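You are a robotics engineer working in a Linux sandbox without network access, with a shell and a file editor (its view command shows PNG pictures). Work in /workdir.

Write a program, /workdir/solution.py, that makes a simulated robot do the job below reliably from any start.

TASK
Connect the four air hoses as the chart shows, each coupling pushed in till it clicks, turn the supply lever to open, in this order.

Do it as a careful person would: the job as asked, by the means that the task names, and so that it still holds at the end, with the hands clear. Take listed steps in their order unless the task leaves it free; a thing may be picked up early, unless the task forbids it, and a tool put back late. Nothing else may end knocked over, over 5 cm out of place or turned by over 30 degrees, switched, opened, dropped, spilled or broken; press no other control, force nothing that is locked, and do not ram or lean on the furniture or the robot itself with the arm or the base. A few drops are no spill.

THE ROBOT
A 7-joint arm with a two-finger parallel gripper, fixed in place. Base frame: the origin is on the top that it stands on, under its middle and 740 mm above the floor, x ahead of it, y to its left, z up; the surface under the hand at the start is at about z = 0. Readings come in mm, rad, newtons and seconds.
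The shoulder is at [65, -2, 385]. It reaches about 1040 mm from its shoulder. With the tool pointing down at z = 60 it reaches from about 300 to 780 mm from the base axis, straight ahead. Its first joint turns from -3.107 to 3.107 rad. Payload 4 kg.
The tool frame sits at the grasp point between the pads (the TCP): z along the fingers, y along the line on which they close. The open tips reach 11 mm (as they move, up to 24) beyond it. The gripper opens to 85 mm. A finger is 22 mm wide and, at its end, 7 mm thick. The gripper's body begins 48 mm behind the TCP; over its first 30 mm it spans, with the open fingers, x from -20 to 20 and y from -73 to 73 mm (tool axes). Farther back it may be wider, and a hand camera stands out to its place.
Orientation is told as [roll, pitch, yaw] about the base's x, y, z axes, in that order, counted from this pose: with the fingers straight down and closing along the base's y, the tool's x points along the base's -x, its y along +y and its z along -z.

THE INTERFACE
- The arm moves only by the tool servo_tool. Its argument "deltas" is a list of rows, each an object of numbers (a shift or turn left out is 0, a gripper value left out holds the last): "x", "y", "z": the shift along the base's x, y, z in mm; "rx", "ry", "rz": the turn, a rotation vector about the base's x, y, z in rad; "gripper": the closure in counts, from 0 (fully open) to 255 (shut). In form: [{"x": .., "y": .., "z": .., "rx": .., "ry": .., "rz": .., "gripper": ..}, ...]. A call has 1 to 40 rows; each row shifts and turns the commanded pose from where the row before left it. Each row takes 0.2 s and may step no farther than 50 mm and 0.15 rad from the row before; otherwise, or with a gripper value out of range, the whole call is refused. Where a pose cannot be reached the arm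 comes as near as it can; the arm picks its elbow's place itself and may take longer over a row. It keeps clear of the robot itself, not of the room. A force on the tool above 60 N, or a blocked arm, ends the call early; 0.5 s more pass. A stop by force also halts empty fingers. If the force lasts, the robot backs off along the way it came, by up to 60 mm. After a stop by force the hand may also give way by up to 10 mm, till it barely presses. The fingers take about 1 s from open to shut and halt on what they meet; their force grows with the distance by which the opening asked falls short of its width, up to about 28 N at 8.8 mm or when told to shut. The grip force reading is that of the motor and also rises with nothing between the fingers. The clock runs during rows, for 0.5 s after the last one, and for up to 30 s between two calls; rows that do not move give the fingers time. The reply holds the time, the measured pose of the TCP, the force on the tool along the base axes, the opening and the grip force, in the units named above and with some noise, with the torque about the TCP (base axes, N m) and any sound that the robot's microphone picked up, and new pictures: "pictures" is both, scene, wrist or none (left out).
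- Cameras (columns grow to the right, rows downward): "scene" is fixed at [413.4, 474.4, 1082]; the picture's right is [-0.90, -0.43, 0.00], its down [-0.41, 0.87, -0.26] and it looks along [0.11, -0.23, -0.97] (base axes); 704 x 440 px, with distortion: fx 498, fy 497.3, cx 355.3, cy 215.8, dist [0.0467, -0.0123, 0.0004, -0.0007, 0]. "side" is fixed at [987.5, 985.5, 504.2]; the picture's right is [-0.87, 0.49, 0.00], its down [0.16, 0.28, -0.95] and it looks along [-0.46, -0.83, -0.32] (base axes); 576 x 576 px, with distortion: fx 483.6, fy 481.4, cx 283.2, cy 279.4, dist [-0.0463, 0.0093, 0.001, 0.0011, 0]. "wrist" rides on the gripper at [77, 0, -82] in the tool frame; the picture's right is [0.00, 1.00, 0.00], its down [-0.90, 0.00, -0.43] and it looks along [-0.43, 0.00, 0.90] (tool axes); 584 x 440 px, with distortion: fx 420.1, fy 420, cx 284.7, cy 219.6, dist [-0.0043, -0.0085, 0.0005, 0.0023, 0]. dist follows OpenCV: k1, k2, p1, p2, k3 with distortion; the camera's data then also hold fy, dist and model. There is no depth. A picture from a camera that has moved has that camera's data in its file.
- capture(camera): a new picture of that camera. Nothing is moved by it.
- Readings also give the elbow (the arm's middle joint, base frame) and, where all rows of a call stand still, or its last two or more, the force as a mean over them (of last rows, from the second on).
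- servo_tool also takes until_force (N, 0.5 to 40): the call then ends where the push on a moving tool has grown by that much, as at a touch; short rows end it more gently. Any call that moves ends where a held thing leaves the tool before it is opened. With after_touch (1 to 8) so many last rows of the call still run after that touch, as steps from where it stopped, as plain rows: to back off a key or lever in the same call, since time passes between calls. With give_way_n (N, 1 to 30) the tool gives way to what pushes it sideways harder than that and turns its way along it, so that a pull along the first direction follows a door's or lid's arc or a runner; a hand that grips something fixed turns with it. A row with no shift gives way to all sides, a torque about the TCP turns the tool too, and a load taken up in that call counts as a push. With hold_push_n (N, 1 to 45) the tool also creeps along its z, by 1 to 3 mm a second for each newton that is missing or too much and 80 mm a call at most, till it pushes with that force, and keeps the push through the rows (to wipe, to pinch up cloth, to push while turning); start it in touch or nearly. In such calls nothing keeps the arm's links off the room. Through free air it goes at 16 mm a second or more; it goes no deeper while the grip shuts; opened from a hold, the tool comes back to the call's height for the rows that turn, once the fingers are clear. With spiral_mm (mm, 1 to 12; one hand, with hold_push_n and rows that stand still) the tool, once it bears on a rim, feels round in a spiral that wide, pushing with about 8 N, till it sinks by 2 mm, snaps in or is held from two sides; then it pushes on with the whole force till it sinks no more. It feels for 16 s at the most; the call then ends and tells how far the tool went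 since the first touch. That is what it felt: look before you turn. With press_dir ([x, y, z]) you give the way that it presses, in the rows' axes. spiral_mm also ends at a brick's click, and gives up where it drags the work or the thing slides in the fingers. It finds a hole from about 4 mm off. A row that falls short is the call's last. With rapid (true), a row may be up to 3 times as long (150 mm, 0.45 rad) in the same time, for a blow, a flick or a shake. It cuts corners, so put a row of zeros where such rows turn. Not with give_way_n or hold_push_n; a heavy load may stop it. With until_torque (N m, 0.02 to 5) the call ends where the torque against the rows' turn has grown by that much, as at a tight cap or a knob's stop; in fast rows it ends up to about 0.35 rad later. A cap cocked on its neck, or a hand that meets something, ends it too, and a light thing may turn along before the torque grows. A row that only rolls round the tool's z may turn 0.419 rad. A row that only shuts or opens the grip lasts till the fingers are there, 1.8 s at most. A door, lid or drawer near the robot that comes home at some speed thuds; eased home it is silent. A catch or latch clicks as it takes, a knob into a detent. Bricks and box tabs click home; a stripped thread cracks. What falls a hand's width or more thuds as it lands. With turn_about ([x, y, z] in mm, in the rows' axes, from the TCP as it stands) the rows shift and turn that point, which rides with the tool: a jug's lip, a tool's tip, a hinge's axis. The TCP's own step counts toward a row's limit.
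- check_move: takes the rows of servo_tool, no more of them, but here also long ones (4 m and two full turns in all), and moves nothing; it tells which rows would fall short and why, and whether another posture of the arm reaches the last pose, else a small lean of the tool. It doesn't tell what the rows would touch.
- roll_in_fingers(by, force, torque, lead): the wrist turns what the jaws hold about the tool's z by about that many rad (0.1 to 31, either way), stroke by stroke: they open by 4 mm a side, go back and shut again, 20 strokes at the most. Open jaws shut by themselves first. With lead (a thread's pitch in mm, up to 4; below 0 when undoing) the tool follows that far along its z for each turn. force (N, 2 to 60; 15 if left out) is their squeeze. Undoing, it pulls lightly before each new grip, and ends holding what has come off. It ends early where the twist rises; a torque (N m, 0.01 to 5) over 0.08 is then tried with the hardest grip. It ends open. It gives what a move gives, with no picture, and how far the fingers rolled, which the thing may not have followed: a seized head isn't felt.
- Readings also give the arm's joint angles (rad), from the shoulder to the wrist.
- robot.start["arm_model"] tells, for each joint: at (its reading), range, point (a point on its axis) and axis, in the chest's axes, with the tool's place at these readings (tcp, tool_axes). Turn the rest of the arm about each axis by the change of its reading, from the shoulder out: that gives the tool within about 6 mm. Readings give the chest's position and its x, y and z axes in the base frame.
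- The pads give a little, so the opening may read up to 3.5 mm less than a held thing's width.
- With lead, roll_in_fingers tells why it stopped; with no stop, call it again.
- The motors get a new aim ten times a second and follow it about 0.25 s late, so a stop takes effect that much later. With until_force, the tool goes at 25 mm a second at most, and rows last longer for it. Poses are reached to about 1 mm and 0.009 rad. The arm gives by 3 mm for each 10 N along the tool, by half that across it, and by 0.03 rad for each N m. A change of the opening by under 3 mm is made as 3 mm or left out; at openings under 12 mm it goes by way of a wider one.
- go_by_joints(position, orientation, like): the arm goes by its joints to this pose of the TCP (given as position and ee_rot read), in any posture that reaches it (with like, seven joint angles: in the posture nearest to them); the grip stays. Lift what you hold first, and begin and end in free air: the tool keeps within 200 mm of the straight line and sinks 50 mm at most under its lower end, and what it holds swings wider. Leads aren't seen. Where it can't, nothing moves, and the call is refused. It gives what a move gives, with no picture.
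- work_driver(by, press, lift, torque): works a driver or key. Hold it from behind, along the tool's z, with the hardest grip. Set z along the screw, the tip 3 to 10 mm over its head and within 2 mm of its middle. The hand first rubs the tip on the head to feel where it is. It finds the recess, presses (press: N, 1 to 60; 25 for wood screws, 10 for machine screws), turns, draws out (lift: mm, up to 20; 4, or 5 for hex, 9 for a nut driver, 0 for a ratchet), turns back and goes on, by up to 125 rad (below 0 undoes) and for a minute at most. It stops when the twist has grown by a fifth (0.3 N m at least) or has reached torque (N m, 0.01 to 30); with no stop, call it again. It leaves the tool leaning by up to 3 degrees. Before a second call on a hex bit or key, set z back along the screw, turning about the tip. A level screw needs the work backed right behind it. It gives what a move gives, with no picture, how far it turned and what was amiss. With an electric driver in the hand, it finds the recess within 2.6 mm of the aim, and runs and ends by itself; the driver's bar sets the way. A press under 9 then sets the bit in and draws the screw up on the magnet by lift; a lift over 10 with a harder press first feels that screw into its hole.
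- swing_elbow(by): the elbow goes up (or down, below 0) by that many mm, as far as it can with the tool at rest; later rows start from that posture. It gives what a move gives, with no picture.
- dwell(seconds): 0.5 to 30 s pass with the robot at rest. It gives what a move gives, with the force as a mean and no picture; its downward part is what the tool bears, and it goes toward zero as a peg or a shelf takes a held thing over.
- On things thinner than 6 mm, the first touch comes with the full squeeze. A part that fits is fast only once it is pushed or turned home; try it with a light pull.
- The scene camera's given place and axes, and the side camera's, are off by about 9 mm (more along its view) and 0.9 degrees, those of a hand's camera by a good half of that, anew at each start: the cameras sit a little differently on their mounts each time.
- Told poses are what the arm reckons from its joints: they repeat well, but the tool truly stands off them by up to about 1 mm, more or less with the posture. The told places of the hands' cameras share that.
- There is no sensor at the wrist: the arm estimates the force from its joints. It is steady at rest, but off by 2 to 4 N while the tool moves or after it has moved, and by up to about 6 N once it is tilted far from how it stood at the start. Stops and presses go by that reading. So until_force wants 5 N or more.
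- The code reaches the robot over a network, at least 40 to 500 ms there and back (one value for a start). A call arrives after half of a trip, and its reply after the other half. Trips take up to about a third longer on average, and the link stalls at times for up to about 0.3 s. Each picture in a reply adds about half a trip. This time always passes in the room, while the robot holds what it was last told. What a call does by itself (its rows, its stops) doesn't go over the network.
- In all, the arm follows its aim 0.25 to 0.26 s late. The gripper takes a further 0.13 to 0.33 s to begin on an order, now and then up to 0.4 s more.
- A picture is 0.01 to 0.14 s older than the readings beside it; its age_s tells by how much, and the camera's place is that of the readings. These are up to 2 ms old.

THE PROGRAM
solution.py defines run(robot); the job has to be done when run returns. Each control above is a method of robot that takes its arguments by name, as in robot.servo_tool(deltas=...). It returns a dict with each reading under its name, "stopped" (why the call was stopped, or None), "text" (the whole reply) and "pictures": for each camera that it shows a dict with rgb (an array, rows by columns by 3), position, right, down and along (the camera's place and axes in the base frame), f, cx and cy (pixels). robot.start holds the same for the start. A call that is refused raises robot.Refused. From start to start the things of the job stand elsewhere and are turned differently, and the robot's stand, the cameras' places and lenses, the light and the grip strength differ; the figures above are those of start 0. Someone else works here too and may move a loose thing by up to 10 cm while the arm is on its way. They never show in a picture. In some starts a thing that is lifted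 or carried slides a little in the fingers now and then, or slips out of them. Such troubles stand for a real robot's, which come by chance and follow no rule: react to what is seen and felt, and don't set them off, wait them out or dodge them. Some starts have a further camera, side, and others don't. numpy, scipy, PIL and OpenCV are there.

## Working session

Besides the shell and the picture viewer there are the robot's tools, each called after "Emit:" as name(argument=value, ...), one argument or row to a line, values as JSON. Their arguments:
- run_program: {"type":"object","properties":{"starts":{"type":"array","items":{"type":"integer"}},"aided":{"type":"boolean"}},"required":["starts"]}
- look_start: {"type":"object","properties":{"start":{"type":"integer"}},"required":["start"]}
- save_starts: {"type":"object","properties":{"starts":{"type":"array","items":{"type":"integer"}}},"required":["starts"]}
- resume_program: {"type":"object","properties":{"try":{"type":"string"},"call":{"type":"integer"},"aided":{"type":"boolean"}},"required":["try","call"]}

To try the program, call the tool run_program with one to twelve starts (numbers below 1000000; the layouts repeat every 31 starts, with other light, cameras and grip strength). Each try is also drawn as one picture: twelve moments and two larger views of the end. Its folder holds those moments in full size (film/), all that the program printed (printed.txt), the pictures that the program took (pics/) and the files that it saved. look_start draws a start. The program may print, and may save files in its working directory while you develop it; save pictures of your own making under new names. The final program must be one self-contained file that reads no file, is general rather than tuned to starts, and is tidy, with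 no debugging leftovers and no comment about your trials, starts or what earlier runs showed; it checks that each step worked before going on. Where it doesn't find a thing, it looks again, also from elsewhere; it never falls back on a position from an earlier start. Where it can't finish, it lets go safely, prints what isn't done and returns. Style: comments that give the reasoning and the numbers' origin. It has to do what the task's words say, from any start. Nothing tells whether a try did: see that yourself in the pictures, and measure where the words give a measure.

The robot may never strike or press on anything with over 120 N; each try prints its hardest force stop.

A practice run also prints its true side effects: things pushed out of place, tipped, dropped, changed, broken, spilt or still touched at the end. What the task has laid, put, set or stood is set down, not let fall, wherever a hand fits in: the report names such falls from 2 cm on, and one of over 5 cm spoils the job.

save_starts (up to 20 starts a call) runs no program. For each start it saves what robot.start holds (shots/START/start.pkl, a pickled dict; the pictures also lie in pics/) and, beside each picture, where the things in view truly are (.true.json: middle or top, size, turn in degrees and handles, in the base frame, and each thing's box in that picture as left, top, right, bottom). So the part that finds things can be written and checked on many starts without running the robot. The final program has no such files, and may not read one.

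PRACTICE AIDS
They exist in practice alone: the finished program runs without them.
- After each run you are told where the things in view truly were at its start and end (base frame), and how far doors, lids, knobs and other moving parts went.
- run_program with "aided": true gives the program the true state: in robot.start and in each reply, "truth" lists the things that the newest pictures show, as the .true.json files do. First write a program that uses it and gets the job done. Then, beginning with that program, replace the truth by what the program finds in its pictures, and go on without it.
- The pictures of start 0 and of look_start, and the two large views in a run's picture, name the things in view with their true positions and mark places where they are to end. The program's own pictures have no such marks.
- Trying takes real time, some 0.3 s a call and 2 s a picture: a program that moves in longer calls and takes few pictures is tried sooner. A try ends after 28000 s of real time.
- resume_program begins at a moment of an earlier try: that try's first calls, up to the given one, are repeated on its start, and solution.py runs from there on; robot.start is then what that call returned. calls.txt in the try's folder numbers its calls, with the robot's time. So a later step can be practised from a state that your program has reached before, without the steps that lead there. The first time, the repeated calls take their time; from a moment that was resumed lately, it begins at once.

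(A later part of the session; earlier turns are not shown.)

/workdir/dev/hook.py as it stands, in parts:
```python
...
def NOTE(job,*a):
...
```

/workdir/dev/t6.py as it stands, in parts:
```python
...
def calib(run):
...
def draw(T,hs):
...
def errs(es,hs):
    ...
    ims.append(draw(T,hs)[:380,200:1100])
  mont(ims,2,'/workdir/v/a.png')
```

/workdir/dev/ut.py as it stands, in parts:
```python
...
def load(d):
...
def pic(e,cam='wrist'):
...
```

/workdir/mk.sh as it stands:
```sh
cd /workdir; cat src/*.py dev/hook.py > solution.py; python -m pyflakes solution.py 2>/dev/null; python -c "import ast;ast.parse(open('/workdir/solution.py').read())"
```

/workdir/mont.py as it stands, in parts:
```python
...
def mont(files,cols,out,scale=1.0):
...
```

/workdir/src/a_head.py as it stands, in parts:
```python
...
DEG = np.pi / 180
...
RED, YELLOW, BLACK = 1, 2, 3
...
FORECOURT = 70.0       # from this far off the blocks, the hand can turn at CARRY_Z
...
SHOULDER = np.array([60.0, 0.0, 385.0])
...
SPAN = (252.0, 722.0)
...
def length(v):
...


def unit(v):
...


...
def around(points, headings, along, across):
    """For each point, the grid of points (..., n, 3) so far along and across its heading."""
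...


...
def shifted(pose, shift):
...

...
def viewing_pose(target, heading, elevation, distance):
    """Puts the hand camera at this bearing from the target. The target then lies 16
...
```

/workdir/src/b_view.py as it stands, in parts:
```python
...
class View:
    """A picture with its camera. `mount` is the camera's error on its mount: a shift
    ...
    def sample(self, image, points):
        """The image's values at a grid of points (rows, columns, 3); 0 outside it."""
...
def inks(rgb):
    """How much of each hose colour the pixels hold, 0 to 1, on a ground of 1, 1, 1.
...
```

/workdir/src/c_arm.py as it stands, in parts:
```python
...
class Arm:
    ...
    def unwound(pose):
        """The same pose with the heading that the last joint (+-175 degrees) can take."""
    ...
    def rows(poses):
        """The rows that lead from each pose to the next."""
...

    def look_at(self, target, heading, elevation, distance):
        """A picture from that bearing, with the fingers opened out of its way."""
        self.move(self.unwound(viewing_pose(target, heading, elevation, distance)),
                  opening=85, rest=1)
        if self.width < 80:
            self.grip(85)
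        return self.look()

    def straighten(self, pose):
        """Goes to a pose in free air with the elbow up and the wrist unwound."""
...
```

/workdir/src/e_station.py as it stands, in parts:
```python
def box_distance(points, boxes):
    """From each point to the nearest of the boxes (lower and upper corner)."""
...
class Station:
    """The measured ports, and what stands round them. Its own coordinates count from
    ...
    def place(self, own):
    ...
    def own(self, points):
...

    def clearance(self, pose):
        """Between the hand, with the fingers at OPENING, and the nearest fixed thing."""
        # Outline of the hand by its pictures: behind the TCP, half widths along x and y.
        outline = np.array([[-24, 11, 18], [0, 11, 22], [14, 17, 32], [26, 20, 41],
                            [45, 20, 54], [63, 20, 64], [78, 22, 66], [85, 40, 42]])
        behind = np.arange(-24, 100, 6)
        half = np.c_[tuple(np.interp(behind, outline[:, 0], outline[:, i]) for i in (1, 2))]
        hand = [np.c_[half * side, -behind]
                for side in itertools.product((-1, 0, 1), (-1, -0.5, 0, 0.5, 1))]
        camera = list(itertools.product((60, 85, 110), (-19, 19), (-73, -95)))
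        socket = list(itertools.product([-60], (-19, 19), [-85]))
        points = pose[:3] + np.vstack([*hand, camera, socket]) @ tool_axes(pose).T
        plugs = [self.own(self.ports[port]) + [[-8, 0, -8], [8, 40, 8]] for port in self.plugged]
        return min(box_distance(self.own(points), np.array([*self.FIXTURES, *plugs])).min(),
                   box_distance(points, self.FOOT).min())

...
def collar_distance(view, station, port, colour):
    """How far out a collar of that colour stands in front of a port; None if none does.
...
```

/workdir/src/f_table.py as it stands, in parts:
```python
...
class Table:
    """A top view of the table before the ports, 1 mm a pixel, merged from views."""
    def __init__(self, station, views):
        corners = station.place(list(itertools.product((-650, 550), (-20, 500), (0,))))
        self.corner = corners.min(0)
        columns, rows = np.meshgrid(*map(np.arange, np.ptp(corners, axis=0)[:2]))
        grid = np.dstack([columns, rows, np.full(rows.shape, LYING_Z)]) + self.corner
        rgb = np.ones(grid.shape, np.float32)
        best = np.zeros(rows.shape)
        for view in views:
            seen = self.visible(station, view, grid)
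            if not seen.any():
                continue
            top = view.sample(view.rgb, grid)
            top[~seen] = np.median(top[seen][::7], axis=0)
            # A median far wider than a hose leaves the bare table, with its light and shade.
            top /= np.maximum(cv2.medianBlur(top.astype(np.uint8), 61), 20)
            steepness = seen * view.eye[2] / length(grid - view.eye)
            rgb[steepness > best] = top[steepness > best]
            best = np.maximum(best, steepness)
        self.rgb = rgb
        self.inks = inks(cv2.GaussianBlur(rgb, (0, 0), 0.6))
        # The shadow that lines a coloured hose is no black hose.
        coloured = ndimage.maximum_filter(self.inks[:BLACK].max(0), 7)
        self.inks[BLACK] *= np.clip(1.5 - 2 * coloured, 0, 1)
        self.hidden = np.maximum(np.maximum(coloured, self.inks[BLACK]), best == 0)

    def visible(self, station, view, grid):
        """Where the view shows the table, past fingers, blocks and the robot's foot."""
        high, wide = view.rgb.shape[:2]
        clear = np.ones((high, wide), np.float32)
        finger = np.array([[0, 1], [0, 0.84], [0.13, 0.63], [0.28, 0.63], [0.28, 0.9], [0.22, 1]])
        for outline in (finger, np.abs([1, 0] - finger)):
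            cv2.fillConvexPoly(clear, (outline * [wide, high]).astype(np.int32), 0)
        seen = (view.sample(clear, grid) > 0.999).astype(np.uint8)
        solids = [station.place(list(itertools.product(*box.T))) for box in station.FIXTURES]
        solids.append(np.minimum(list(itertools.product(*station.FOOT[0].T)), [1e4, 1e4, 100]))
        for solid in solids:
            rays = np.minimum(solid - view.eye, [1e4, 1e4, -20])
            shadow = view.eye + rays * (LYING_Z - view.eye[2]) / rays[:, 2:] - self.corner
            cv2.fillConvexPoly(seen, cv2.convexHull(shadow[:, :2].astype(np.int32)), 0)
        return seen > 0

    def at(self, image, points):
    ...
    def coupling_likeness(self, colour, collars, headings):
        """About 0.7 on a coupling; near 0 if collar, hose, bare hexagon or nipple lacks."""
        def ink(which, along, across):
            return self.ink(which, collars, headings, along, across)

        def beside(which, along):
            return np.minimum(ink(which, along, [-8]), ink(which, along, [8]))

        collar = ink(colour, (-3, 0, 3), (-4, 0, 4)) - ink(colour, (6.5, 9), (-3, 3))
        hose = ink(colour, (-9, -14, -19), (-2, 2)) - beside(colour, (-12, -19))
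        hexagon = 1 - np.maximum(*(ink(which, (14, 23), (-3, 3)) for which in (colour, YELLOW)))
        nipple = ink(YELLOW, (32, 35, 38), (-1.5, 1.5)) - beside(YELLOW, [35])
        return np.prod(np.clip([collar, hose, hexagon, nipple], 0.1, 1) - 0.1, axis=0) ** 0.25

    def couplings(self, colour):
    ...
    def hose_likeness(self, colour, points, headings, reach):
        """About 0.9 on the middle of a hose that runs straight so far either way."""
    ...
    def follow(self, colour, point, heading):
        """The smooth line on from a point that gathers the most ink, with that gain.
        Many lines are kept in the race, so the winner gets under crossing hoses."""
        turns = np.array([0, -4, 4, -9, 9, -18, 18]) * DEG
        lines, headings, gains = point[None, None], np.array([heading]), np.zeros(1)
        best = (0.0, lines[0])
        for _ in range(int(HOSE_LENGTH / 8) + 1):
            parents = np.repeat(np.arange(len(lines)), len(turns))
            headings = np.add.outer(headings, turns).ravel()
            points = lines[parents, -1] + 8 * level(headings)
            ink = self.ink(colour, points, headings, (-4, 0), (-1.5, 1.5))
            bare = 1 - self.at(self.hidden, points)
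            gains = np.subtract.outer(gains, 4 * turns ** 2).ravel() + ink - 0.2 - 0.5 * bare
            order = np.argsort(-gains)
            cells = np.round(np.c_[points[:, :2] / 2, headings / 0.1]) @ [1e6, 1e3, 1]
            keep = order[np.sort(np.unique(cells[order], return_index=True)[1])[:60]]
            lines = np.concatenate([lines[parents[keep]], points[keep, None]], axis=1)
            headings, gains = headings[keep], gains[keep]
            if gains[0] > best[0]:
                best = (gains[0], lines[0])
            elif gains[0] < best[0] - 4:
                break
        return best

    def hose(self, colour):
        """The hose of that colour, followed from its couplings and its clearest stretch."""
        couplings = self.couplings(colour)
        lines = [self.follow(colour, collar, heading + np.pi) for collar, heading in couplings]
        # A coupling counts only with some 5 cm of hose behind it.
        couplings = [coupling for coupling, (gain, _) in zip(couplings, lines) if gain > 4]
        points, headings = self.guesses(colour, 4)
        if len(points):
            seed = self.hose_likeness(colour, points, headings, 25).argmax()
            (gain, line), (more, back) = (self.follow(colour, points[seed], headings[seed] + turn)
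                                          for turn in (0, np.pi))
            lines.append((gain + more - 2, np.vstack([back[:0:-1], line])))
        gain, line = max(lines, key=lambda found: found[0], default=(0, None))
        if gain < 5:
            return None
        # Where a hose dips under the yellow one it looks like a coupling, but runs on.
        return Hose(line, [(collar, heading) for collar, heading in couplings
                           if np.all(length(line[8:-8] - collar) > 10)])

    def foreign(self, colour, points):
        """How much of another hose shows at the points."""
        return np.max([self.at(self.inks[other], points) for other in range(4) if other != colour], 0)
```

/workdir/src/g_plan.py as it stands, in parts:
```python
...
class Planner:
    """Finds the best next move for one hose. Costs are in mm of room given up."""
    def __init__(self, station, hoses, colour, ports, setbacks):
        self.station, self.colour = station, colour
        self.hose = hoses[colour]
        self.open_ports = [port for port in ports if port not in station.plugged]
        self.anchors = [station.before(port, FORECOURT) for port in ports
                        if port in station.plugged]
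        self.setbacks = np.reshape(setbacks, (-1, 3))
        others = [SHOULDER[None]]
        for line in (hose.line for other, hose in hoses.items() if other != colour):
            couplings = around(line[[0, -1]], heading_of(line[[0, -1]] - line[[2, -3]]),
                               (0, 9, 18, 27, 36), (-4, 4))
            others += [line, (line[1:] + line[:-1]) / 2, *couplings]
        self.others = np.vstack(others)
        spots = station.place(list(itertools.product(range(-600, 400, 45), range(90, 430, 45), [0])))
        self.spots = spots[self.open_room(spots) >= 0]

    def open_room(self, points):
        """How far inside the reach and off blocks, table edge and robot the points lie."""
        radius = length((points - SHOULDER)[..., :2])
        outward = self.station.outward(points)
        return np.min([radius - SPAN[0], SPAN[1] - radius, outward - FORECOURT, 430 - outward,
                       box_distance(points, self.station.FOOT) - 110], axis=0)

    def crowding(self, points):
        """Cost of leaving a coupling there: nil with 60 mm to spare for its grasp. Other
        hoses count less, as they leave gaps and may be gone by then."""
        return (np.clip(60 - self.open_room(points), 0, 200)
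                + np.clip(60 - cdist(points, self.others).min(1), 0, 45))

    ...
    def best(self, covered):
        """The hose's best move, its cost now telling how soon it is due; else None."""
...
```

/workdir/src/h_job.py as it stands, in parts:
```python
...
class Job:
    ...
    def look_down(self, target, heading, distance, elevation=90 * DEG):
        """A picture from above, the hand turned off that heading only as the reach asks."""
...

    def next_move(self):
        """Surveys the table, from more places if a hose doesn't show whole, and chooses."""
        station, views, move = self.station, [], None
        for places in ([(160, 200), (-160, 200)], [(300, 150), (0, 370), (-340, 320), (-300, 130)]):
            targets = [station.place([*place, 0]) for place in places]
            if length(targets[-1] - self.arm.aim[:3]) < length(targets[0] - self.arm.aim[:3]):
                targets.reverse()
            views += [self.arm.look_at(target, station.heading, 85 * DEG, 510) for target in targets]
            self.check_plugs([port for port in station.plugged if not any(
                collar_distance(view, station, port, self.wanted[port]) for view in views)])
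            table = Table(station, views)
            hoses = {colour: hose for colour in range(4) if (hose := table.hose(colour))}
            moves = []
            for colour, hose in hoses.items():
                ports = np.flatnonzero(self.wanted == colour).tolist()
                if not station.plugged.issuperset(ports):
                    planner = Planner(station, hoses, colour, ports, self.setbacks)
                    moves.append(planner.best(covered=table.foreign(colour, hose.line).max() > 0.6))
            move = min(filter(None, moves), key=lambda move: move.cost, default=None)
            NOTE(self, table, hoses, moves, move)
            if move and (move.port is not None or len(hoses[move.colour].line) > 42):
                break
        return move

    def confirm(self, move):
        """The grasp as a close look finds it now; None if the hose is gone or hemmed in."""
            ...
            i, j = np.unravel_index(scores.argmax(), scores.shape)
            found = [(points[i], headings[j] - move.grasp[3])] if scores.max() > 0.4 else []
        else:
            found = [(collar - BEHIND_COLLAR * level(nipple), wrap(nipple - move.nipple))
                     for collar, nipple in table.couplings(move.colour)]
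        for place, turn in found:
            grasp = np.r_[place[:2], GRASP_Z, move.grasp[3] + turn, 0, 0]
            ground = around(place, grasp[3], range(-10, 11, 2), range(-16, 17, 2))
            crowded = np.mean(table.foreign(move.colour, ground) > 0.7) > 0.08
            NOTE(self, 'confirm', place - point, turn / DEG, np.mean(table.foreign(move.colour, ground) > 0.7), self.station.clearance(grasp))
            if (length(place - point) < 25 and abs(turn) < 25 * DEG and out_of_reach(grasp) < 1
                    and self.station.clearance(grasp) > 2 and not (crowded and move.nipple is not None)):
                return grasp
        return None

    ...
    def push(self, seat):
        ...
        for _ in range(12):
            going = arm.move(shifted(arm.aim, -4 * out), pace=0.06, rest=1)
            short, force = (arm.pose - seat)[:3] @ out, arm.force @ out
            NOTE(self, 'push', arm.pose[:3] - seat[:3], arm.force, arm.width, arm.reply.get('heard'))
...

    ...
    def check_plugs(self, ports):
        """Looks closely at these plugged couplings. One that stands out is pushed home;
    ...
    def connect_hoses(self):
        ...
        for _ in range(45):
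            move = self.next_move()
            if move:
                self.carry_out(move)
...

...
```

```bash
cd /workdir/dev; cat > pu.py <<'E'
import sys,re,glob
for d in sorted(glob.glob(f'/workdir/runs/{sys.argv[1]}_start'+(sys.argv[2] if len(sys.argv)>2 else '*'))):
    print(d[-8:]); cur=[]; plan=''
    for l in open(d+'/notes.txt').read().splitlines()+['0 0 x']:
        if ' push ' in l:
            a,b=[list(map(float,x.split())) for x in re.findall(r'\[([^\]]*)\]',l)[:2]]
            cur.append((l.split()[0],a,b,l.split()[-2:]))
        else:
            if cur: print(' ',cur[0][0],plan,' '.join(f'{a[1]:.1f}/{b[1]:.0f}' for _,a,b,_ in cur),'xz',cur[-1][1][0],cur[-1][1][2],*cur[-1][3]); cur=[]
            if 'PLAN' in l: plan=l.split('->')[1]
E
python pu.py 015 | cut -c1-200
```

```text
5_start0
  51  ('blue', 1) 6.9/7 6.1/11 5.3/14 4.6/18 2.4/19 1.4/22 -2.8/25 xz -0.2 0.9 11.5 snap
  257  ('blue', 2) 6.2/8 5.2/12 4.2/17 3.3/20 2.0/24 1.5/28 1.1/32 7.5/7 5.4/9 xz 0.1 0.2 11.3 snap
  290  ('yellow', 7) 5.7/8 4.5/13 3.5/17 -1.1/16 xz 0.7 0.4 11.5 snap
  328  ('yellow', 5) 5.5/8 4.6/12 3.5/17 1.5/20 -2.5/20 xz -0.1 1.2 11.5 snap
  352  ('red', 6) 4.9/8 3.7/14 2.2/20 -2.1/18 xz 0.8 0.3 11.5 snap
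  375  ('red', 3) 5.9/7 4.8/12 4.0/17 -1.1/15 xz 0.1 0.3 11.5 snap
  400  ('black', 0) 8.0/7 4.9/9 4.5/12 4.4/16 3.8/19 2.3/21 2.1/24 1.8/29 1.3/32 1.0/35 6.9/4 6.7/8 6.5/12 6.1/14 5.1/18 0.9/19 xz -0.4 1.1 11.3 snap
_start10
  51  ('black', 4) 9.7/9 7.2/10 6.1/13 5.6/17 4.8/22 4.4/26 3.9/30 2.2/32 7.2/6 6.8/10 5.9/14 4.9/17 -1.3/15 xz -1.0 1.3 11.2 snap
_start12
  36  ('yellow', 7) 6.9/13 5.7/17 1.3/16 xz 0.1 0.3 11.6 snap
  73  ('yellow', 5) 6.5/8 5.5/13 4.2/18 -0.1/20 xz -0.5 -0.1 11.6 snap
  96  ('black', 4) 7.5/9 6.6/14 5.7/18 1.3/17 xz -0.4 0.3 11.6 snap
  181  ('black', 0) 14.9/14 14.7/18 xz 0.5 0.9 11.6 None
  204  ('black', 0) 9.0/7 6.2/8 5.5/11 4.7/14 4.1/18 -0.8/18 xz -0.4 0.5 11.6 snap
  229  ('blue', 1) 9.3/8 6.2/9 5.7/12 5.1/16 -0.1/16 xz -0.5 -0.2 11.6 snap
  253  ('blue', 2) 7.6/8 6.8/11 6.2/16 1.0/14 xz -0.5 0.3 11.6 snap
  276  ('red', 3) 6.1/7 5.4/11 4.6/15 -0.3/13 xz -0.6 -0.3 11.6 snap
  300  ('red', 6) 7.2/11 6.1/15 1.7/14 xz -0.0 0.3 11.6 snap
_start13
  36  ('black', 0) 7.5/5 4.4/6 3.6/10 2.9/14 2.1/17 -2.5/17 xz -0.7 0.7 11.7 snap
  61  ('black', 4) 7.2/10 6.0/15 4.9/19 0.7/18 xz 0.2 0.3 11.7 snap
  85  ('blue', 1) 8.1/6 4.8/8 3.8/12 3.4/15 2.5/18 -2.6/18 xz -0.7 1.1 11.7 snap
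  110  ('blue', 2) 6.9/8 6.1/12 5.0/16 2.6/19 1.3/21 -2.8/22 xz -0.9 0.1 11.7 snap
  135  ('yellow', 7) 5.9/7 4.9/14 2.7/19 1.2/23 -2.7/24 xz -0.4 0.9 11.7 snap
  317  ('yellow', 5) 5.9/7 5.0/12 4.0/17 -0.8/16 xz -0.1 0.3 11.7 snap
  340  ('red', 6) 6.4/11 5.0/16 2.6/18 -2.0/18 xz -0.1 0.6 11.7 snap
```

```bash
cd /workdir && cat > dev/ed.py <<'E'
def ed(f,*pairs):
    p='/workdir/src/'+f; s=open(p).read()
    for a,b in zip(pairs[::2],pairs[1::2]):
        assert s.count(a)==1,(s.count(a),a)
        s=s.replace(a,b)
    open(p,'w').write(s)
def between(f,a,b,new):
    p='/workdir/src/'+f; s=open(p).read(); i=s.index(a); j=s.index(b,i) if b else len(s)
    open(p,'w').write(s[:i]+new+s[j:])
E
cd dev; python - <<'E'
from ed import *
between('f_table.py','        rgb = np.ones(grid.shape','    def visible','''        self.inks = np.zeros((4, *rows.shape), np.float32)   # each from the steepest view
        # A hose that rises to a port shows elsewhere in each view, and would break at
        # a seam. So hoses are followed on the inks of all views laid over each other.
        self.strokes = self.inks.copy()
        self.steepness = np.zeros(rows.shape)
        self.rgb = np.ones(grid.shape)  #DEV
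        for view in views:
            seen = self.visible(station, view, grid)
            if not seen.any():
                continue
            top = view.sample(view.rgb, grid)
            top[~seen] = np.median(top[seen][::7], axis=0)
            # A median far wider than a hose leaves the bare table, with its light and shade.
            top /= np.maximum(cv2.medianBlur(top.astype(np.uint8), 61), 20)
            ink = inks(cv2.GaussianBlur(top, (0, 0), 0.6))
            # The shadow that lines a coloured hose is no black hose.
            ink[BLACK] *= np.clip(1.5 - 2 * ndimage.maximum_filter(ink[:BLACK].max(0), 7), 0, 1)
            steepness = seen * view.eye[2] / length(grid - view.eye)
            self.rgb[steepness > self.steepness] = top[steepness > self.steepness]  #DEV
            self.inks = np.where(steepness > self.steepness, ink, self.inks)
            self.strokes = np.maximum(self.strokes, ink * seen)
            self.steepness = np.maximum(self.steepness, steepness)
        self.bare = (1 - ndimage.maximum_filter(self.strokes.max(0), 5)) * (self.steepness > 0)

''')
ed('f_table.py','''        nipple = ink(YELLOW, (32, 35, 38), (-1.5, 1.5)) - beside(YELLOW, [35])
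''','''        # Brass is paler than the yellow hose, and has bare table round it.
        round_it = around(collars, headings, (30, 35, 40, 45), (-8, 8)), around(collars, headings, [48], (-5, 0, 5))
        nipple = (ink(YELLOW, (32, 35, 38), (-1.5, 1.5))
                  - 0.9 * self.at(self.inks[YELLOW], np.concatenate(round_it, -2)).max(-1))
''','''            ink = self.ink(colour, points, headings, (-4, 0), (-1.5, 1.5))
            bare = 1 - self.at(self.hidden, points)
            gains = np.subtract.outer(gains, 4 * turns ** 2).ravel() + ink - 0.2 - 0.5 * bare
''','''            ink = self.at(self.strokes[colour], around(points, headings, (-4, 0), (-1.5, 1.5)))
            gains = (np.subtract.outer(gains, 2.5 * turns ** 2).ravel()
                     + ink.mean(-1) - 0.2 - 0.5 * self.at(self.bare, points))
''','''        if len(points):
            seed = self.hose_likeness(colour, points, headings, 25).argmax()
''','''        scores = self.hose_likeness(colour, points, headings, 14)
        while len(lines) < 6:
            for _, line in lines:
                scores[cdist(points, line).min(1) < 20] = 0
            if scores.max(initial=0) < 0.45:
                break
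            seed = scores.argmax()
''','and its clearest stretch.','and its clearest stretches.')
between('f_table.py','    def foreign',None,'''    def shows(self, colours, points):
        """For each point, whether a hose of one of these colours lies on top there."""
        return self.at(self.inks[list(colours)].max(0, initial=0), points) > 0.65

    def unseen_ends(self, hose):
        """The places where the hose runs out of the views."""
        ends = hose.line[[0, -1]]
        beyond = ends + 45 * unit(ends - hose.line[[2, -3]])
        return list(beyond[self.at(self.steepness, beyond) == 0])
''')
ed('c_arm.py','''    def look_at(self, target, heading, elevation, distance):
        """A picture from that bearing, with the fingers opened out of its way."""
        self.move(self.unwound(viewing_pose(target, heading, elevation, distance)),
                  opening=85, rest=1)
''','''    def look_at(self, target, heading, elevation, distance):
        """A picture from that bearing, with the fingers opened out of its way. From move
        to move the elbow drifts aside; high over the table there is room to right it."""
        pose = self.unwound(viewing_pose(target, heading, elevation, distance))
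        reached = self.move(pose, opening=85, rest=1)
        joints = self.reply["joint angles"]
        if pose[2] > 350 and (not reached or abs(joints[2]) > 0.45 or joints[5] < 0):
            self.straighten(pose)
''')
between('h_job.py','    def next_move','    def confirm','''    def survey(self, thorough):
        """The table and the hoses on it. It looks after ends that run out of the
        pictures, and all round if a hose doesn't show at all."""
        arm, station = self.arm, self.station
        halves = sorted(station.place([[160, 200, 0], [-160, 200, 0]]),
                        key=lambda target: length(target - arm.aim[:3]))
        views = [arm.look_at(target, station.heading, 85 * DEG, 510) for target in halves]
        self.check_plugs([port for port in station.plugged if not any(
            collar_distance(view, station, port, self.wanted[port]) for view in views)])
        for last in (False, True):
            table = Table(station, views)
            hoses = {colour: hose for colour in range(4) if (hose := table.hose(colour))}
            targets = [end for hose in hoses.values() for end in table.unseen_ends(hose)
                       if station.room(end) > -30]
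            if thorough or len(hoses) < 4:
                targets = station.place([[-300, 130, 0], [-340, 350, 0], [0, 380, 0], [320, 150, 0]])
            if last or not len(targets):
                return table, hoses
            for target in targets:
                if length(target - views[-1].eye * [1, 1, 0]) > 100:
                    views.append(self.look_down(target, station.heading, 450))

    def next_move(self, thorough=False):
        table, hoses = self.survey(thorough)
        moves = []
        for colour, hose in hoses.items():
            ports = np.flatnonzero(self.wanted == colour).tolist()
            if not self.station.plugged.issuperset(ports):
                planner = Planner(self.station, hoses, colour, ports, self.setbacks)
                moves.append(planner.best(table.shows(set(range(4)) - {colour}, hose.line).any()))
        move = min(filter(None, moves), key=lambda move: move.cost, default=None)  #DEV
        NOTE(self, table, hoses, moves, move)
        return min(filter(None, moves), key=lambda move: move.cost, default=None)

''')
ed('h_job.py','''            crowded = np.mean(table.foreign(move.colour, ground) > 0.7) > 0.08
            NOTE(self, 'confirm', place - point, turn / DEG, np.mean(table.foreign(move.colour, ground) > 0.7), self.station.clearance(grasp))
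''','''            crowded = table.shows(shunned - {move.colour}, ground).mean() > 0.08
            NOTE(self, 'confirm', place - point, turn / DEG, table.shows(shunned - {move.colour}, ground).mean(), self.station.clearance(grasp))
''','not (crowded and move.nipple is not None)','not crowded',
'''if scores.max() > 0.4 else []
''','''if scores.max() > 0.4 else []
            # A loose hose may be dragged along with it, but none that is plugged in.
            shunned = {self.wanted[port] for port in self.station.plugged}
''','''in table.couplings(move.colour)]
''','''in table.couplings(move.colour)]
            shunned = set(range(4))
''','''            move = self.next_move()
''','''            move = self.next_move() or self.next_move(thorough=True)
''','''            going = arm.move(shifted(arm.aim, -4 * out), pace=0.06, rest=1)
''','''            # The push also tips the hand, which would jam the nipple: each step rights it.
            going = arm.move(arm.aim + np.r_[-4 * out, (seat - arm.pose)[3:]], pace=0.06, rest=1)
''')
between('g_plan.py','    def open_room','    def crowding','')
ed('g_plan.py','self.open_room(spots)','station.room(spots)','self.open_room(points)','self.station.room(points)')
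ed('e_station.py','''    def clearance(''','''    def room(self, points):
        """How far points lie inside the part of the table where the hand can grasp at
        any heading: in reach, and off the blocks, the table's edge and the robot."""
        radius, outward = length((points - SHOULDER)[..., :2]), self.outward(points)
        return np.min([radius - SPAN[0], SPAN[1] - radius, outward - FORECOURT, 430 - outward,
                       self.own(points)[..., 0] + 560, box_distance(points, self.FOOT) - 110], axis=0)

    def clearance(''')
E
cd ..; sh mk.sh; cd dev; cat > t8.py <<'E'
from t6 import *
# re-run the survey perception on logged views: t8.py cols run:n,n
ims=[]
for a in sys.argv[2:]:
    r,ns=a.split(':'); r=r.replace('_','_start'); P,m=calib(r); S=Station(P); log=load(r)
    for n in map(int,ns.split(',')):
        es=[]
        for e in log[:n][::-1]:
            if 'next_move' not in e['stack'] and 'survey' not in e['stack']: break
            if e['name']=='capture' and 'check_plugs' not in e['stack']: es.append(e)
        t=time.time(); T=Table(S,[View(pic(e),m) for e in es]); hs=[T.hose(k) for k in range(4)]
        print(n,round(time.time()-t,1),[h and len(h.line) for h in hs],[(*q,round(float(T.coupling_likeness(k,*c)),2)) for q,(k,c) in zip(errs(es,hs),[(k,c) for k,h in enumerate(hs) if h for c in h.couplings])])
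        ims.append(draw(T,hs)[:,200:1050])
c=int(sys.argv[1]); mont(ims,c,'/workdir/v/a.png',min(1,2.2/c))
E
python t8.py 3 015_0:39,65,428 015_10:76 015_12:107,115
```

```text
39 0.9 [50, 50, 50, 50] [(0, -0.1, -0.9, 0.54), (0, -0.1, 1.6, 0.5), (1, 0.3, -0.6, 0.5), (1, -0.8, 1.6, 0.47), (2, 1.2, -0.9, 0.49), (2, -1.0, 1.3, 0.47), (3, 1.6, 0.7, 0.61)]
65 0.9 [50, 50, 50, 50] [(0, 2.8, -8.4, 0.57), (1, 0.6, -0.8, 0.5), (1, -0.3, 1.4, 0.46), (2, 1.3, -0.1, 0.5), (2, -0.3, 1.3, 0.48), (3, 1.4, 0.9, 0.59), (3, 0.7, 0.2, 0.42)]
428 0.6 [52, 52, 54, 52] []
76 0.7 [50, 50, 43, 52] [(0, 0.7, -0.2, 0.56), (0, 2.3, 0.2, 0.51), (1, 0.9, -0.2, 0.53), (1, 0.2, 0.0, 0.51), (2, 0.7, 0.3, 0.49)]
107 0.7 [50, 50, 53, 49] [(0, -1.7, -0.4, 0.54), (0, 1.2, 0.9, 0.52), (1, -0.8, -0.1, 0.49), (1, 0.8, 0.6, 0.48), (3, -1.1, -1.4, 0.56)]
115 1.4 [50, 50, 52, 50] [(0, -1.7, -1.0, 0.54), (0, 1.1, 0.9, 0.54), (1, -0.8, -0.1, 0.49), (1, 0.4, 0.5, 0.47), (3, -1.1, -1.4, 0.55)]
```

View /workdir/v/a.png

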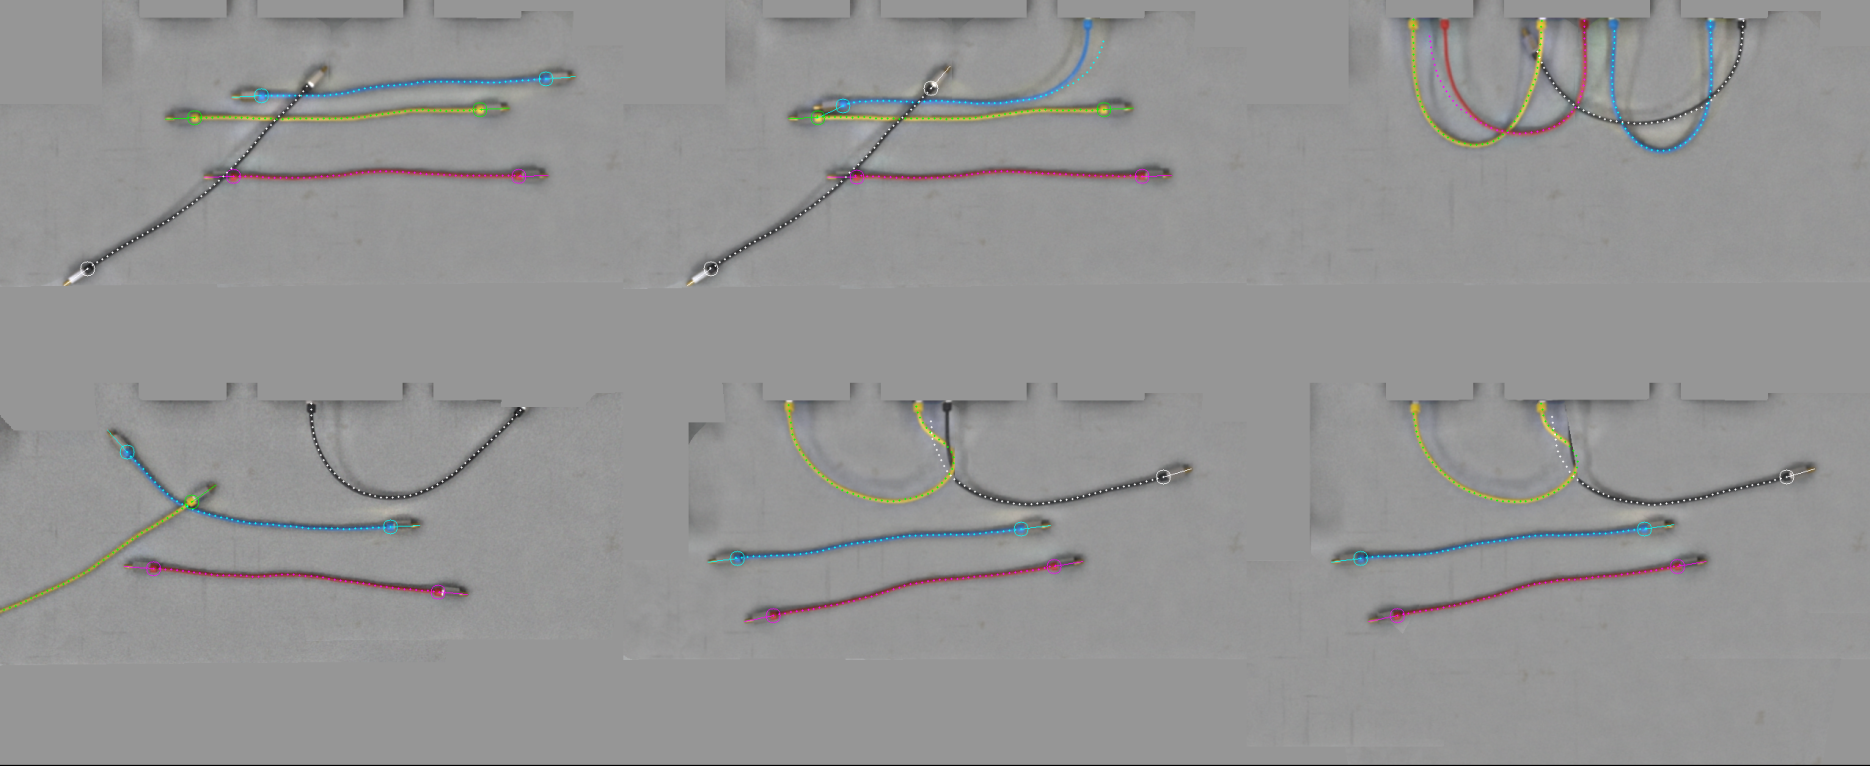

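```bash
cd /workdir; cat mk.sh; wc -l src/*.py; cat src/a_head.py src/b_view.py src/c_arm.py
```

```text
cd /workdir; cat src/*.py dev/hook.py > solution.py; python -m pyflakes solution.py 2>/dev/null; python -c "import ast;ast.parse(open('/workdir/solution.py').read())"
  144 src/a_head.py
   69 src/b_view.py
  116 src/c_arm.py
   78 src/d_ports.py
  139 src/e_station.py
  166 src/f_table.py
  165 src/g_plan.py
  327 src/h_job.py
 1204 total
"""Pipe four air hoses as the chart shows, then open the supply lever.

Lengths are in mm and angles in rad, in the base frame. A pose is the array
[x, y, z, heading, lean, tilt] of the TCP, see tool_axes().
"""
import itertools
from collections import namedtuple

import cv2
import numpy as np
from scipy import ndimage, optimize
from scipy.spatial.distance import cdist
from scipy.spatial.transform import Rotation

DEG = np.pi / 180
UP = np.array([0.0, 0.0, 1.0])
COLOURS = ("blue", "red", "yellow", "black")
RED, YELLOW, BLACK = 1, 2, 3

# Sizes of the equipment, measured in hand-camera pictures.
PORT_Z = 40.0          # height of all ports over the table
RING_RADIUS = 9.2      # outer edge of the blue ring round a port
# Ports from left to right, facing them, counted from the valve block's middle.
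# This only tells where to look: each port is then measured.
PORT_ROW = np.array([-220.0, -180.0, -57.0, -19.0, 19.0, 57.0, 180.0, 220.0])
PORT_NAMES = ("DOWN", "UP", "1", "2", "3", "4", "OUT", "IN")
BLOCKS = (slice(0, 2), slice(2, 6), slice(6, 8))
# A coupling is a collar in the hose's colour (9 long), a steel hexagon (23 long,
# 13 to 15 thick) and a brass nipple (13 long). Its place is its collar's middle.
COLLAR_WIDTH = 11.5
HOSE_WIDTH = 6.0
HOSE_LENGTH = 389.0    # from collar to collar
LYING_Z = 6.5          # height of a coupling's axis on the table
SEATED = 27.0          # collar from the block's face, with the hexagon against it
LEVER = np.array([56.0, 14.0])   # the red bar; it turns 7 mm from one end
LEVER_Z = 108.0

# Heights of the TCP. Nearly shut fingers reach 24 mm beyond it.
GRASP_Z = 25.0         # tips 1 mm over the table
CARRY_Z = 74.0         # tips just over plugged couplings; the hose's far end stays lying
TRAVEL_Z = 155.0       # tips over everything on the blocks
# The pads (22 wide) hold the collar and end 2 mm behind the hexagon. Its shoulder then
# takes the push for the click, which is about as much as friction alone would hold.
BEHIND_COLLAR = 8.5
OPENING = 20.0         # 4 mm to spare each side, and still clear of the next port
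FORECOURT = 70.0       # from this far off the blocks, the hand can turn at CARRY_Z

# Arm: from its model, the shoulder and the way from the wrist to the TCP. Upper
# arm and forearm span 243 to 735 mm; the margins keep the elbow off its ends.
SHOULDER = np.array([60.0, 0.0, 385.0])
WRIST_TO_TCP = 309.5
SPAN = (252.0, 722.0)
WRIST_TURN = 165 * DEG   # the last joint's range, less 10 degrees


class GiveUp(Exception):
    """The job cannot be carried on."""


# ---------------------------------------------------------------- geometry

def length(v):
    return np.linalg.norm(v, axis=-1)


def unit(v):
    return v / length(v)[..., None]


def wrap(angle):
    return (angle + np.pi) % (2 * np.pi) - np.pi


def level(heading):
    """The level unit vector of a heading."""
    return np.stack([np.cos(heading), np.sin(heading), np.zeros_like(heading)], -1)


def heading_of(v):
    return np.arctan2(v[..., 1], v[..., 0])


def around(points, headings, along, across):
    """For each point, the grid of points (..., n, 3) so far along and across its heading."""
    along, across = np.array(list(itertools.product(along, across)), float).T[..., None]
    headings = np.asarray(headings, float)[..., None]
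    return points[..., None, :] + along * level(headings) + across * level(headings + 90 * DEG)


def tool_axes(pose):
    """Tool axes as columns. The hand camera stands out toward `heading`; `tilt` turns
    the fingers away from that side, and `lean` rolls the hand about the heading."""
    return Rotation.from_euler("ZXY", pose[3:]).as_matrix() * [1, -1, -1]


def wrist_of(pose):
    """The wrist's place, from the shoulder."""
    return pose[:3] - WRIST_TO_TCP * tool_axes(pose)[:, 2] - SHOULDER


def within_reach(pose):
    """The pose, shifted on the level as far as the arm's span asks for."""
    wrist = wrist_of(pose)
    near, far = np.sqrt(np.maximum(np.square(SPAN) - wrist[2] ** 2, SPAN[0] ** 2))
    radius = np.hypot(*wrist[:2])
    shift = wrist[:2] * (np.clip(radius, near, far) / radius - 1)
    return shifted(pose, np.r_[shift, 0])


def shifted(pose, shift):
    return pose + np.r_[shift, 0, 0, 0]


def at_height(pose, z):
    return np.r_[pose[:2], z, pose[3:]]


def divided(corners, pace):
    """Poses along straight legs, a row apart: at most 48 mm and 0.14 rad, times `pace`."""
    poses = [corners[0]]
    for start, end in zip(corners, corners[1:]):
        leg = end - start
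        rows = max(length(leg[:3]) / 48, length(leg[3:]) / 0.14,
                   Rotation.from_matrix(tool_axes(end) @ tool_axes(start).T).magnitude() / 0.14)
        poses.extend(np.linspace(start, end, int(rows / pace) + 2)[1:])
    return poses


def track(corners, pace=1.0):
    """The poses of a move, row by row. It bends round what is out of the arm's reach."""
    return divided([corners[0], *map(within_reach, divided(corners, pace)[1:])], pace * 1.03)


def out_of_reach(pose):
    return length(within_reach(pose) - pose)


def viewing_pose(target, heading, elevation, distance):
    """Puts the hand camera at this bearing from the target. The target then lies 16
    degrees off the tool's z: the middle of the part of the picture above the fingers."""
    pose = np.array([0, 0, 0, heading, 0, 74 * DEG - elevation])
    eye = target + distance * (np.cos(elevation) * level(heading) + np.sin(elevation) * UP)
    return shifted(pose, eye - tool_axes(pose) @ [77, 0, -82])


# ---------------------------------------------------------------- pictures

class View:
    """A picture with its camera. `mount` is the camera's error on its mount: a shift
    and a rotation vector, both in the camera's axes."""

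    def __init__(self, picture, mount):
        self.rgb = np.asarray(picture["rgb"], np.float32)
        self.matrix = np.array([[picture["f"], 0, picture["cx"]],
                                [0, picture.get("fy", picture["f"]), picture["cy"]],
                                [0, 0, 1.0]])
        self.dist = np.array(picture.get("dist", np.zeros(5)), float)
        self.told_eye = np.array(picture["position"], float)
        self.told_axes = Rotation.from_matrix(
            np.column_stack([picture["right"], picture["down"], picture["along"]]))
        self.remount(mount)

    def remount(self, mount):
        self.eye = self.told_eye + self.told_axes.apply(mount[:3])
        self.axes = (self.told_axes * Rotation.from_rotvec(mount[3:])).as_matrix()

    def pixels(self, points):
        """Where points (..., 3) show. Those far outside the view land at -1000."""
        local = (np.asarray(points, float) - self.eye) @ self.axes
        depth = np.maximum(local[..., 2], 1e-3)
        x, y = local[..., 0] / depth, local[..., 1] / depth
        k1, k2, p1, p2, k3 = self.dist
        r2 = x * x + y * y
        gain = 1 + r2 * (k1 + r2 * (k2 + r2 * k3))
        bent = np.stack([x * gain + 2 * p1 * x * y + p2 * (r2 + 2 * x * x),
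                         y * gain + 2 * p2 * x * y + p1 * (r2 + 2 * y * y)], -1)
        pixels = bent * np.diag(self.matrix)[:2] + self.matrix[:2, 2]
        return np.where(r2[..., None] < 2, pixels, -1000.0)

    def rays(self, pixels):
        flat = cv2.undistortPoints(np.asarray(pixels, float).reshape(-1, 1, 2),
                                   self.matrix, self.dist)[:, 0]
        return unit(np.c_[flat, np.ones(len(flat))] @ self.axes.T)

    def at_height(self, pixels, z):
        rays = self.rays(pixels)
        return self.eye + rays * ((z - self.eye[2]) / rays[:, 2:])

    def sample(self, image, points):
        """The image's values at a grid of points (rows, columns, 3); 0 outside it."""
        return cv2.remap(image, self.pixels(points).astype(np.float32), None, cv2.INTER_LINEAR)

    def balanced(self):
        """The picture with the grey that fills most of it (table, blocks) scaled to 1,
        which takes out the camera's brightness and colour cast."""
        flat = self.rgb[::4, ::4].reshape(-1, 3)
        light = flat.sum(1)
        return self.rgb / np.median(flat[light >= np.percentile(light, 25)], axis=0)


def blueness(rgb):
    """0 on any grey, about 1 on the blue of the rings and of the hose."""
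    return (rgb[..., 2] - rgb[..., 0]) / (rgb.mean(-1) + 0.15)



def inks(rgb):
    """How much of each hose colour the pixels hold, 0 to 1, on a ground of 1, 1, 1.
    The divisors are the hoses' own values; brass counts as a weak yellow."""
    red, green, blue = np.moveaxis(rgb / (rgb.mean(-1, keepdims=True) + 0.15), -1, 0)
    maps = [(blue - red) / 0.9, red - np.maximum(green, blue),
            (np.minimum(red, green) - blue) / 0.8, (0.72 - rgb.max(-1)) / 0.33]
    return np.clip(maps, 0, 1).astype(np.float32)

# ---------------------------------------------------------------- the arm

class Arm:
    """Moves by poses. servo_tool counts from the last commanded pose, kept in `aim`."""

    def __init__(self, robot):
        self.robot = robot
        self.reply = robot.start
        self.mount = np.zeros(6)
        self.aim = self.pose

    @property
    def pose(self):
        """The measured pose. Its heading is unwound as the last joint is, which stands
        near 0 when the camera points away from the shoulder."""
        turn = Rotation.from_euler("xyz", self.reply["ee_rot"]) * Rotation.from_euler("z", np.pi)
        pose = np.r_[self.reply["position"], turn.as_euler("ZXY")]
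        wound = heading_of(wrist_of(pose)) + self.reply["joint angles"][6]
        pose[3] = wound + wrap(pose[3] - wound)
        return pose

    @property
    def force(self):
        return np.array(self.reply["wrist_force"])

    @property
    def width(self):
        return self.reply["gripper_width"]

    @staticmethod
    def unwound(pose):
        """The same pose with the heading that the last joint (+-175 degrees) can take."""
        outward = heading_of(wrist_of(pose))
        return np.r_[pose[:3], outward + wrap(pose[3] - outward), pose[4:]]

    @staticmethod
    def rows(poses):
        """The rows that lead from each pose to the next."""
        poses = np.asarray(poses)
        turns = Rotation.from_euler("ZXY", poses[:, 3:])
        steps = np.c_[np.diff(poses[:, :3], axis=0), (turns[1:] * turns[:-1].inv()).as_rotvec()]
        return [dict(zip(("x", "y", "z", "rx", "ry", "rz"), map(float, step))) for step in steps]

    def send(self, rows, **options):
        """One call. False if it ended early or fell short, which also resets the aim."""
        self.reply = self.robot.servo_tool(deltas=rows, **options)
        if self.reply["stopped"] or "out of reach" in self.reply["text"]:
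            self.aim = self.pose
            return False
        return True

    def move(self, *corners, pace=1.0, opening=None, rest=0, **options):
        """Goes through the poses, then stands for `rest` rows. False if it fell short."""
        poses = track([self.aim, *corners], pace)
        rows = self.rows(poses) + [{"x": 0.0}] * rest
        if opening is not None:
            rows[0] = dict(rows[0], gripper=self.counts(opening))
        self.aim = poses[-1]
        return all(self.send(rows[i:i + 40], **options) for i in range(0, len(rows), 40))

    def settle(self, *corners, **options):
        """A move that ends in free air, and then makes up the millimetre that it is off."""
        if not self.move(*corners, rest=1, **options):
            return False
        self.aim = self.pose
        return self.move(corners[-1])

    def rise(self):
        self.move(at_height(self.aim, max(self.aim[2], TRAVEL_Z)))

    @staticmethod
    def counts(opening):
        """The closure for an opening, from the gripper's own readings."""
        return round(float(np.interp(opening, [0, 17.3, 31.5, 53.1, 85], [255, 200, 160, 100, 0])))

    def grip(self, opening):
        self.send([{"gripper": self.counts(opening)}])

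    def can_follow(self, corners):
        """Whether the arm, from its present posture, gets through all these poses."""
        rows = self.rows(track([self.aim, *corners], 6))
        try:
            return "fall short" not in self.robot.check_move(deltas=rows)["text"]
        except self.robot.Refused:
            return False

    def look(self):
        return View(self.robot.capture(camera="wrist")["pictures"]["wrist"], self.mount)

    def look_at(self, target, heading, elevation, distance):
        """A picture from that bearing, with the fingers opened out of its way. From move
        to move the elbow drifts aside; high over the table there is room to right it."""
        pose = self.unwound(viewing_pose(target, heading, elevation, distance))
        reached = self.move(pose, opening=85, rest=1)
        joints = self.reply["joint angles"]
        if pose[2] > 350 and (not reached or abs(joints[2]) > 0.45 or joints[5] < 0):
            self.straighten(pose)
        if self.width < 80:
            self.grip(85)
        return self.look()

    def straighten(self, pose):
        """Goes to a pose in free air with the elbow up and the wrist unwound."""
        pose = self.unwound(within_reach(pose))
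        outward = heading_of(wrist_of(pose))
        turn = Rotation.from_euler("ZXY", pose[3:]) * Rotation.from_euler("z", np.pi)
        try:
            self.reply = self.robot.go_by_joints(
                position=pose[:3].tolist(), orientation=turn.as_euler("xyz").tolist(),
                like=[float(outward), 0.4, 0.0, 1.5, 0.0, 1.2, float(pose[3] - outward)])
            self.send([{"x": 0.0}])
            self.aim = self.pose
        except self.robot.Refused:
            self.move(pose, rest=2)
```

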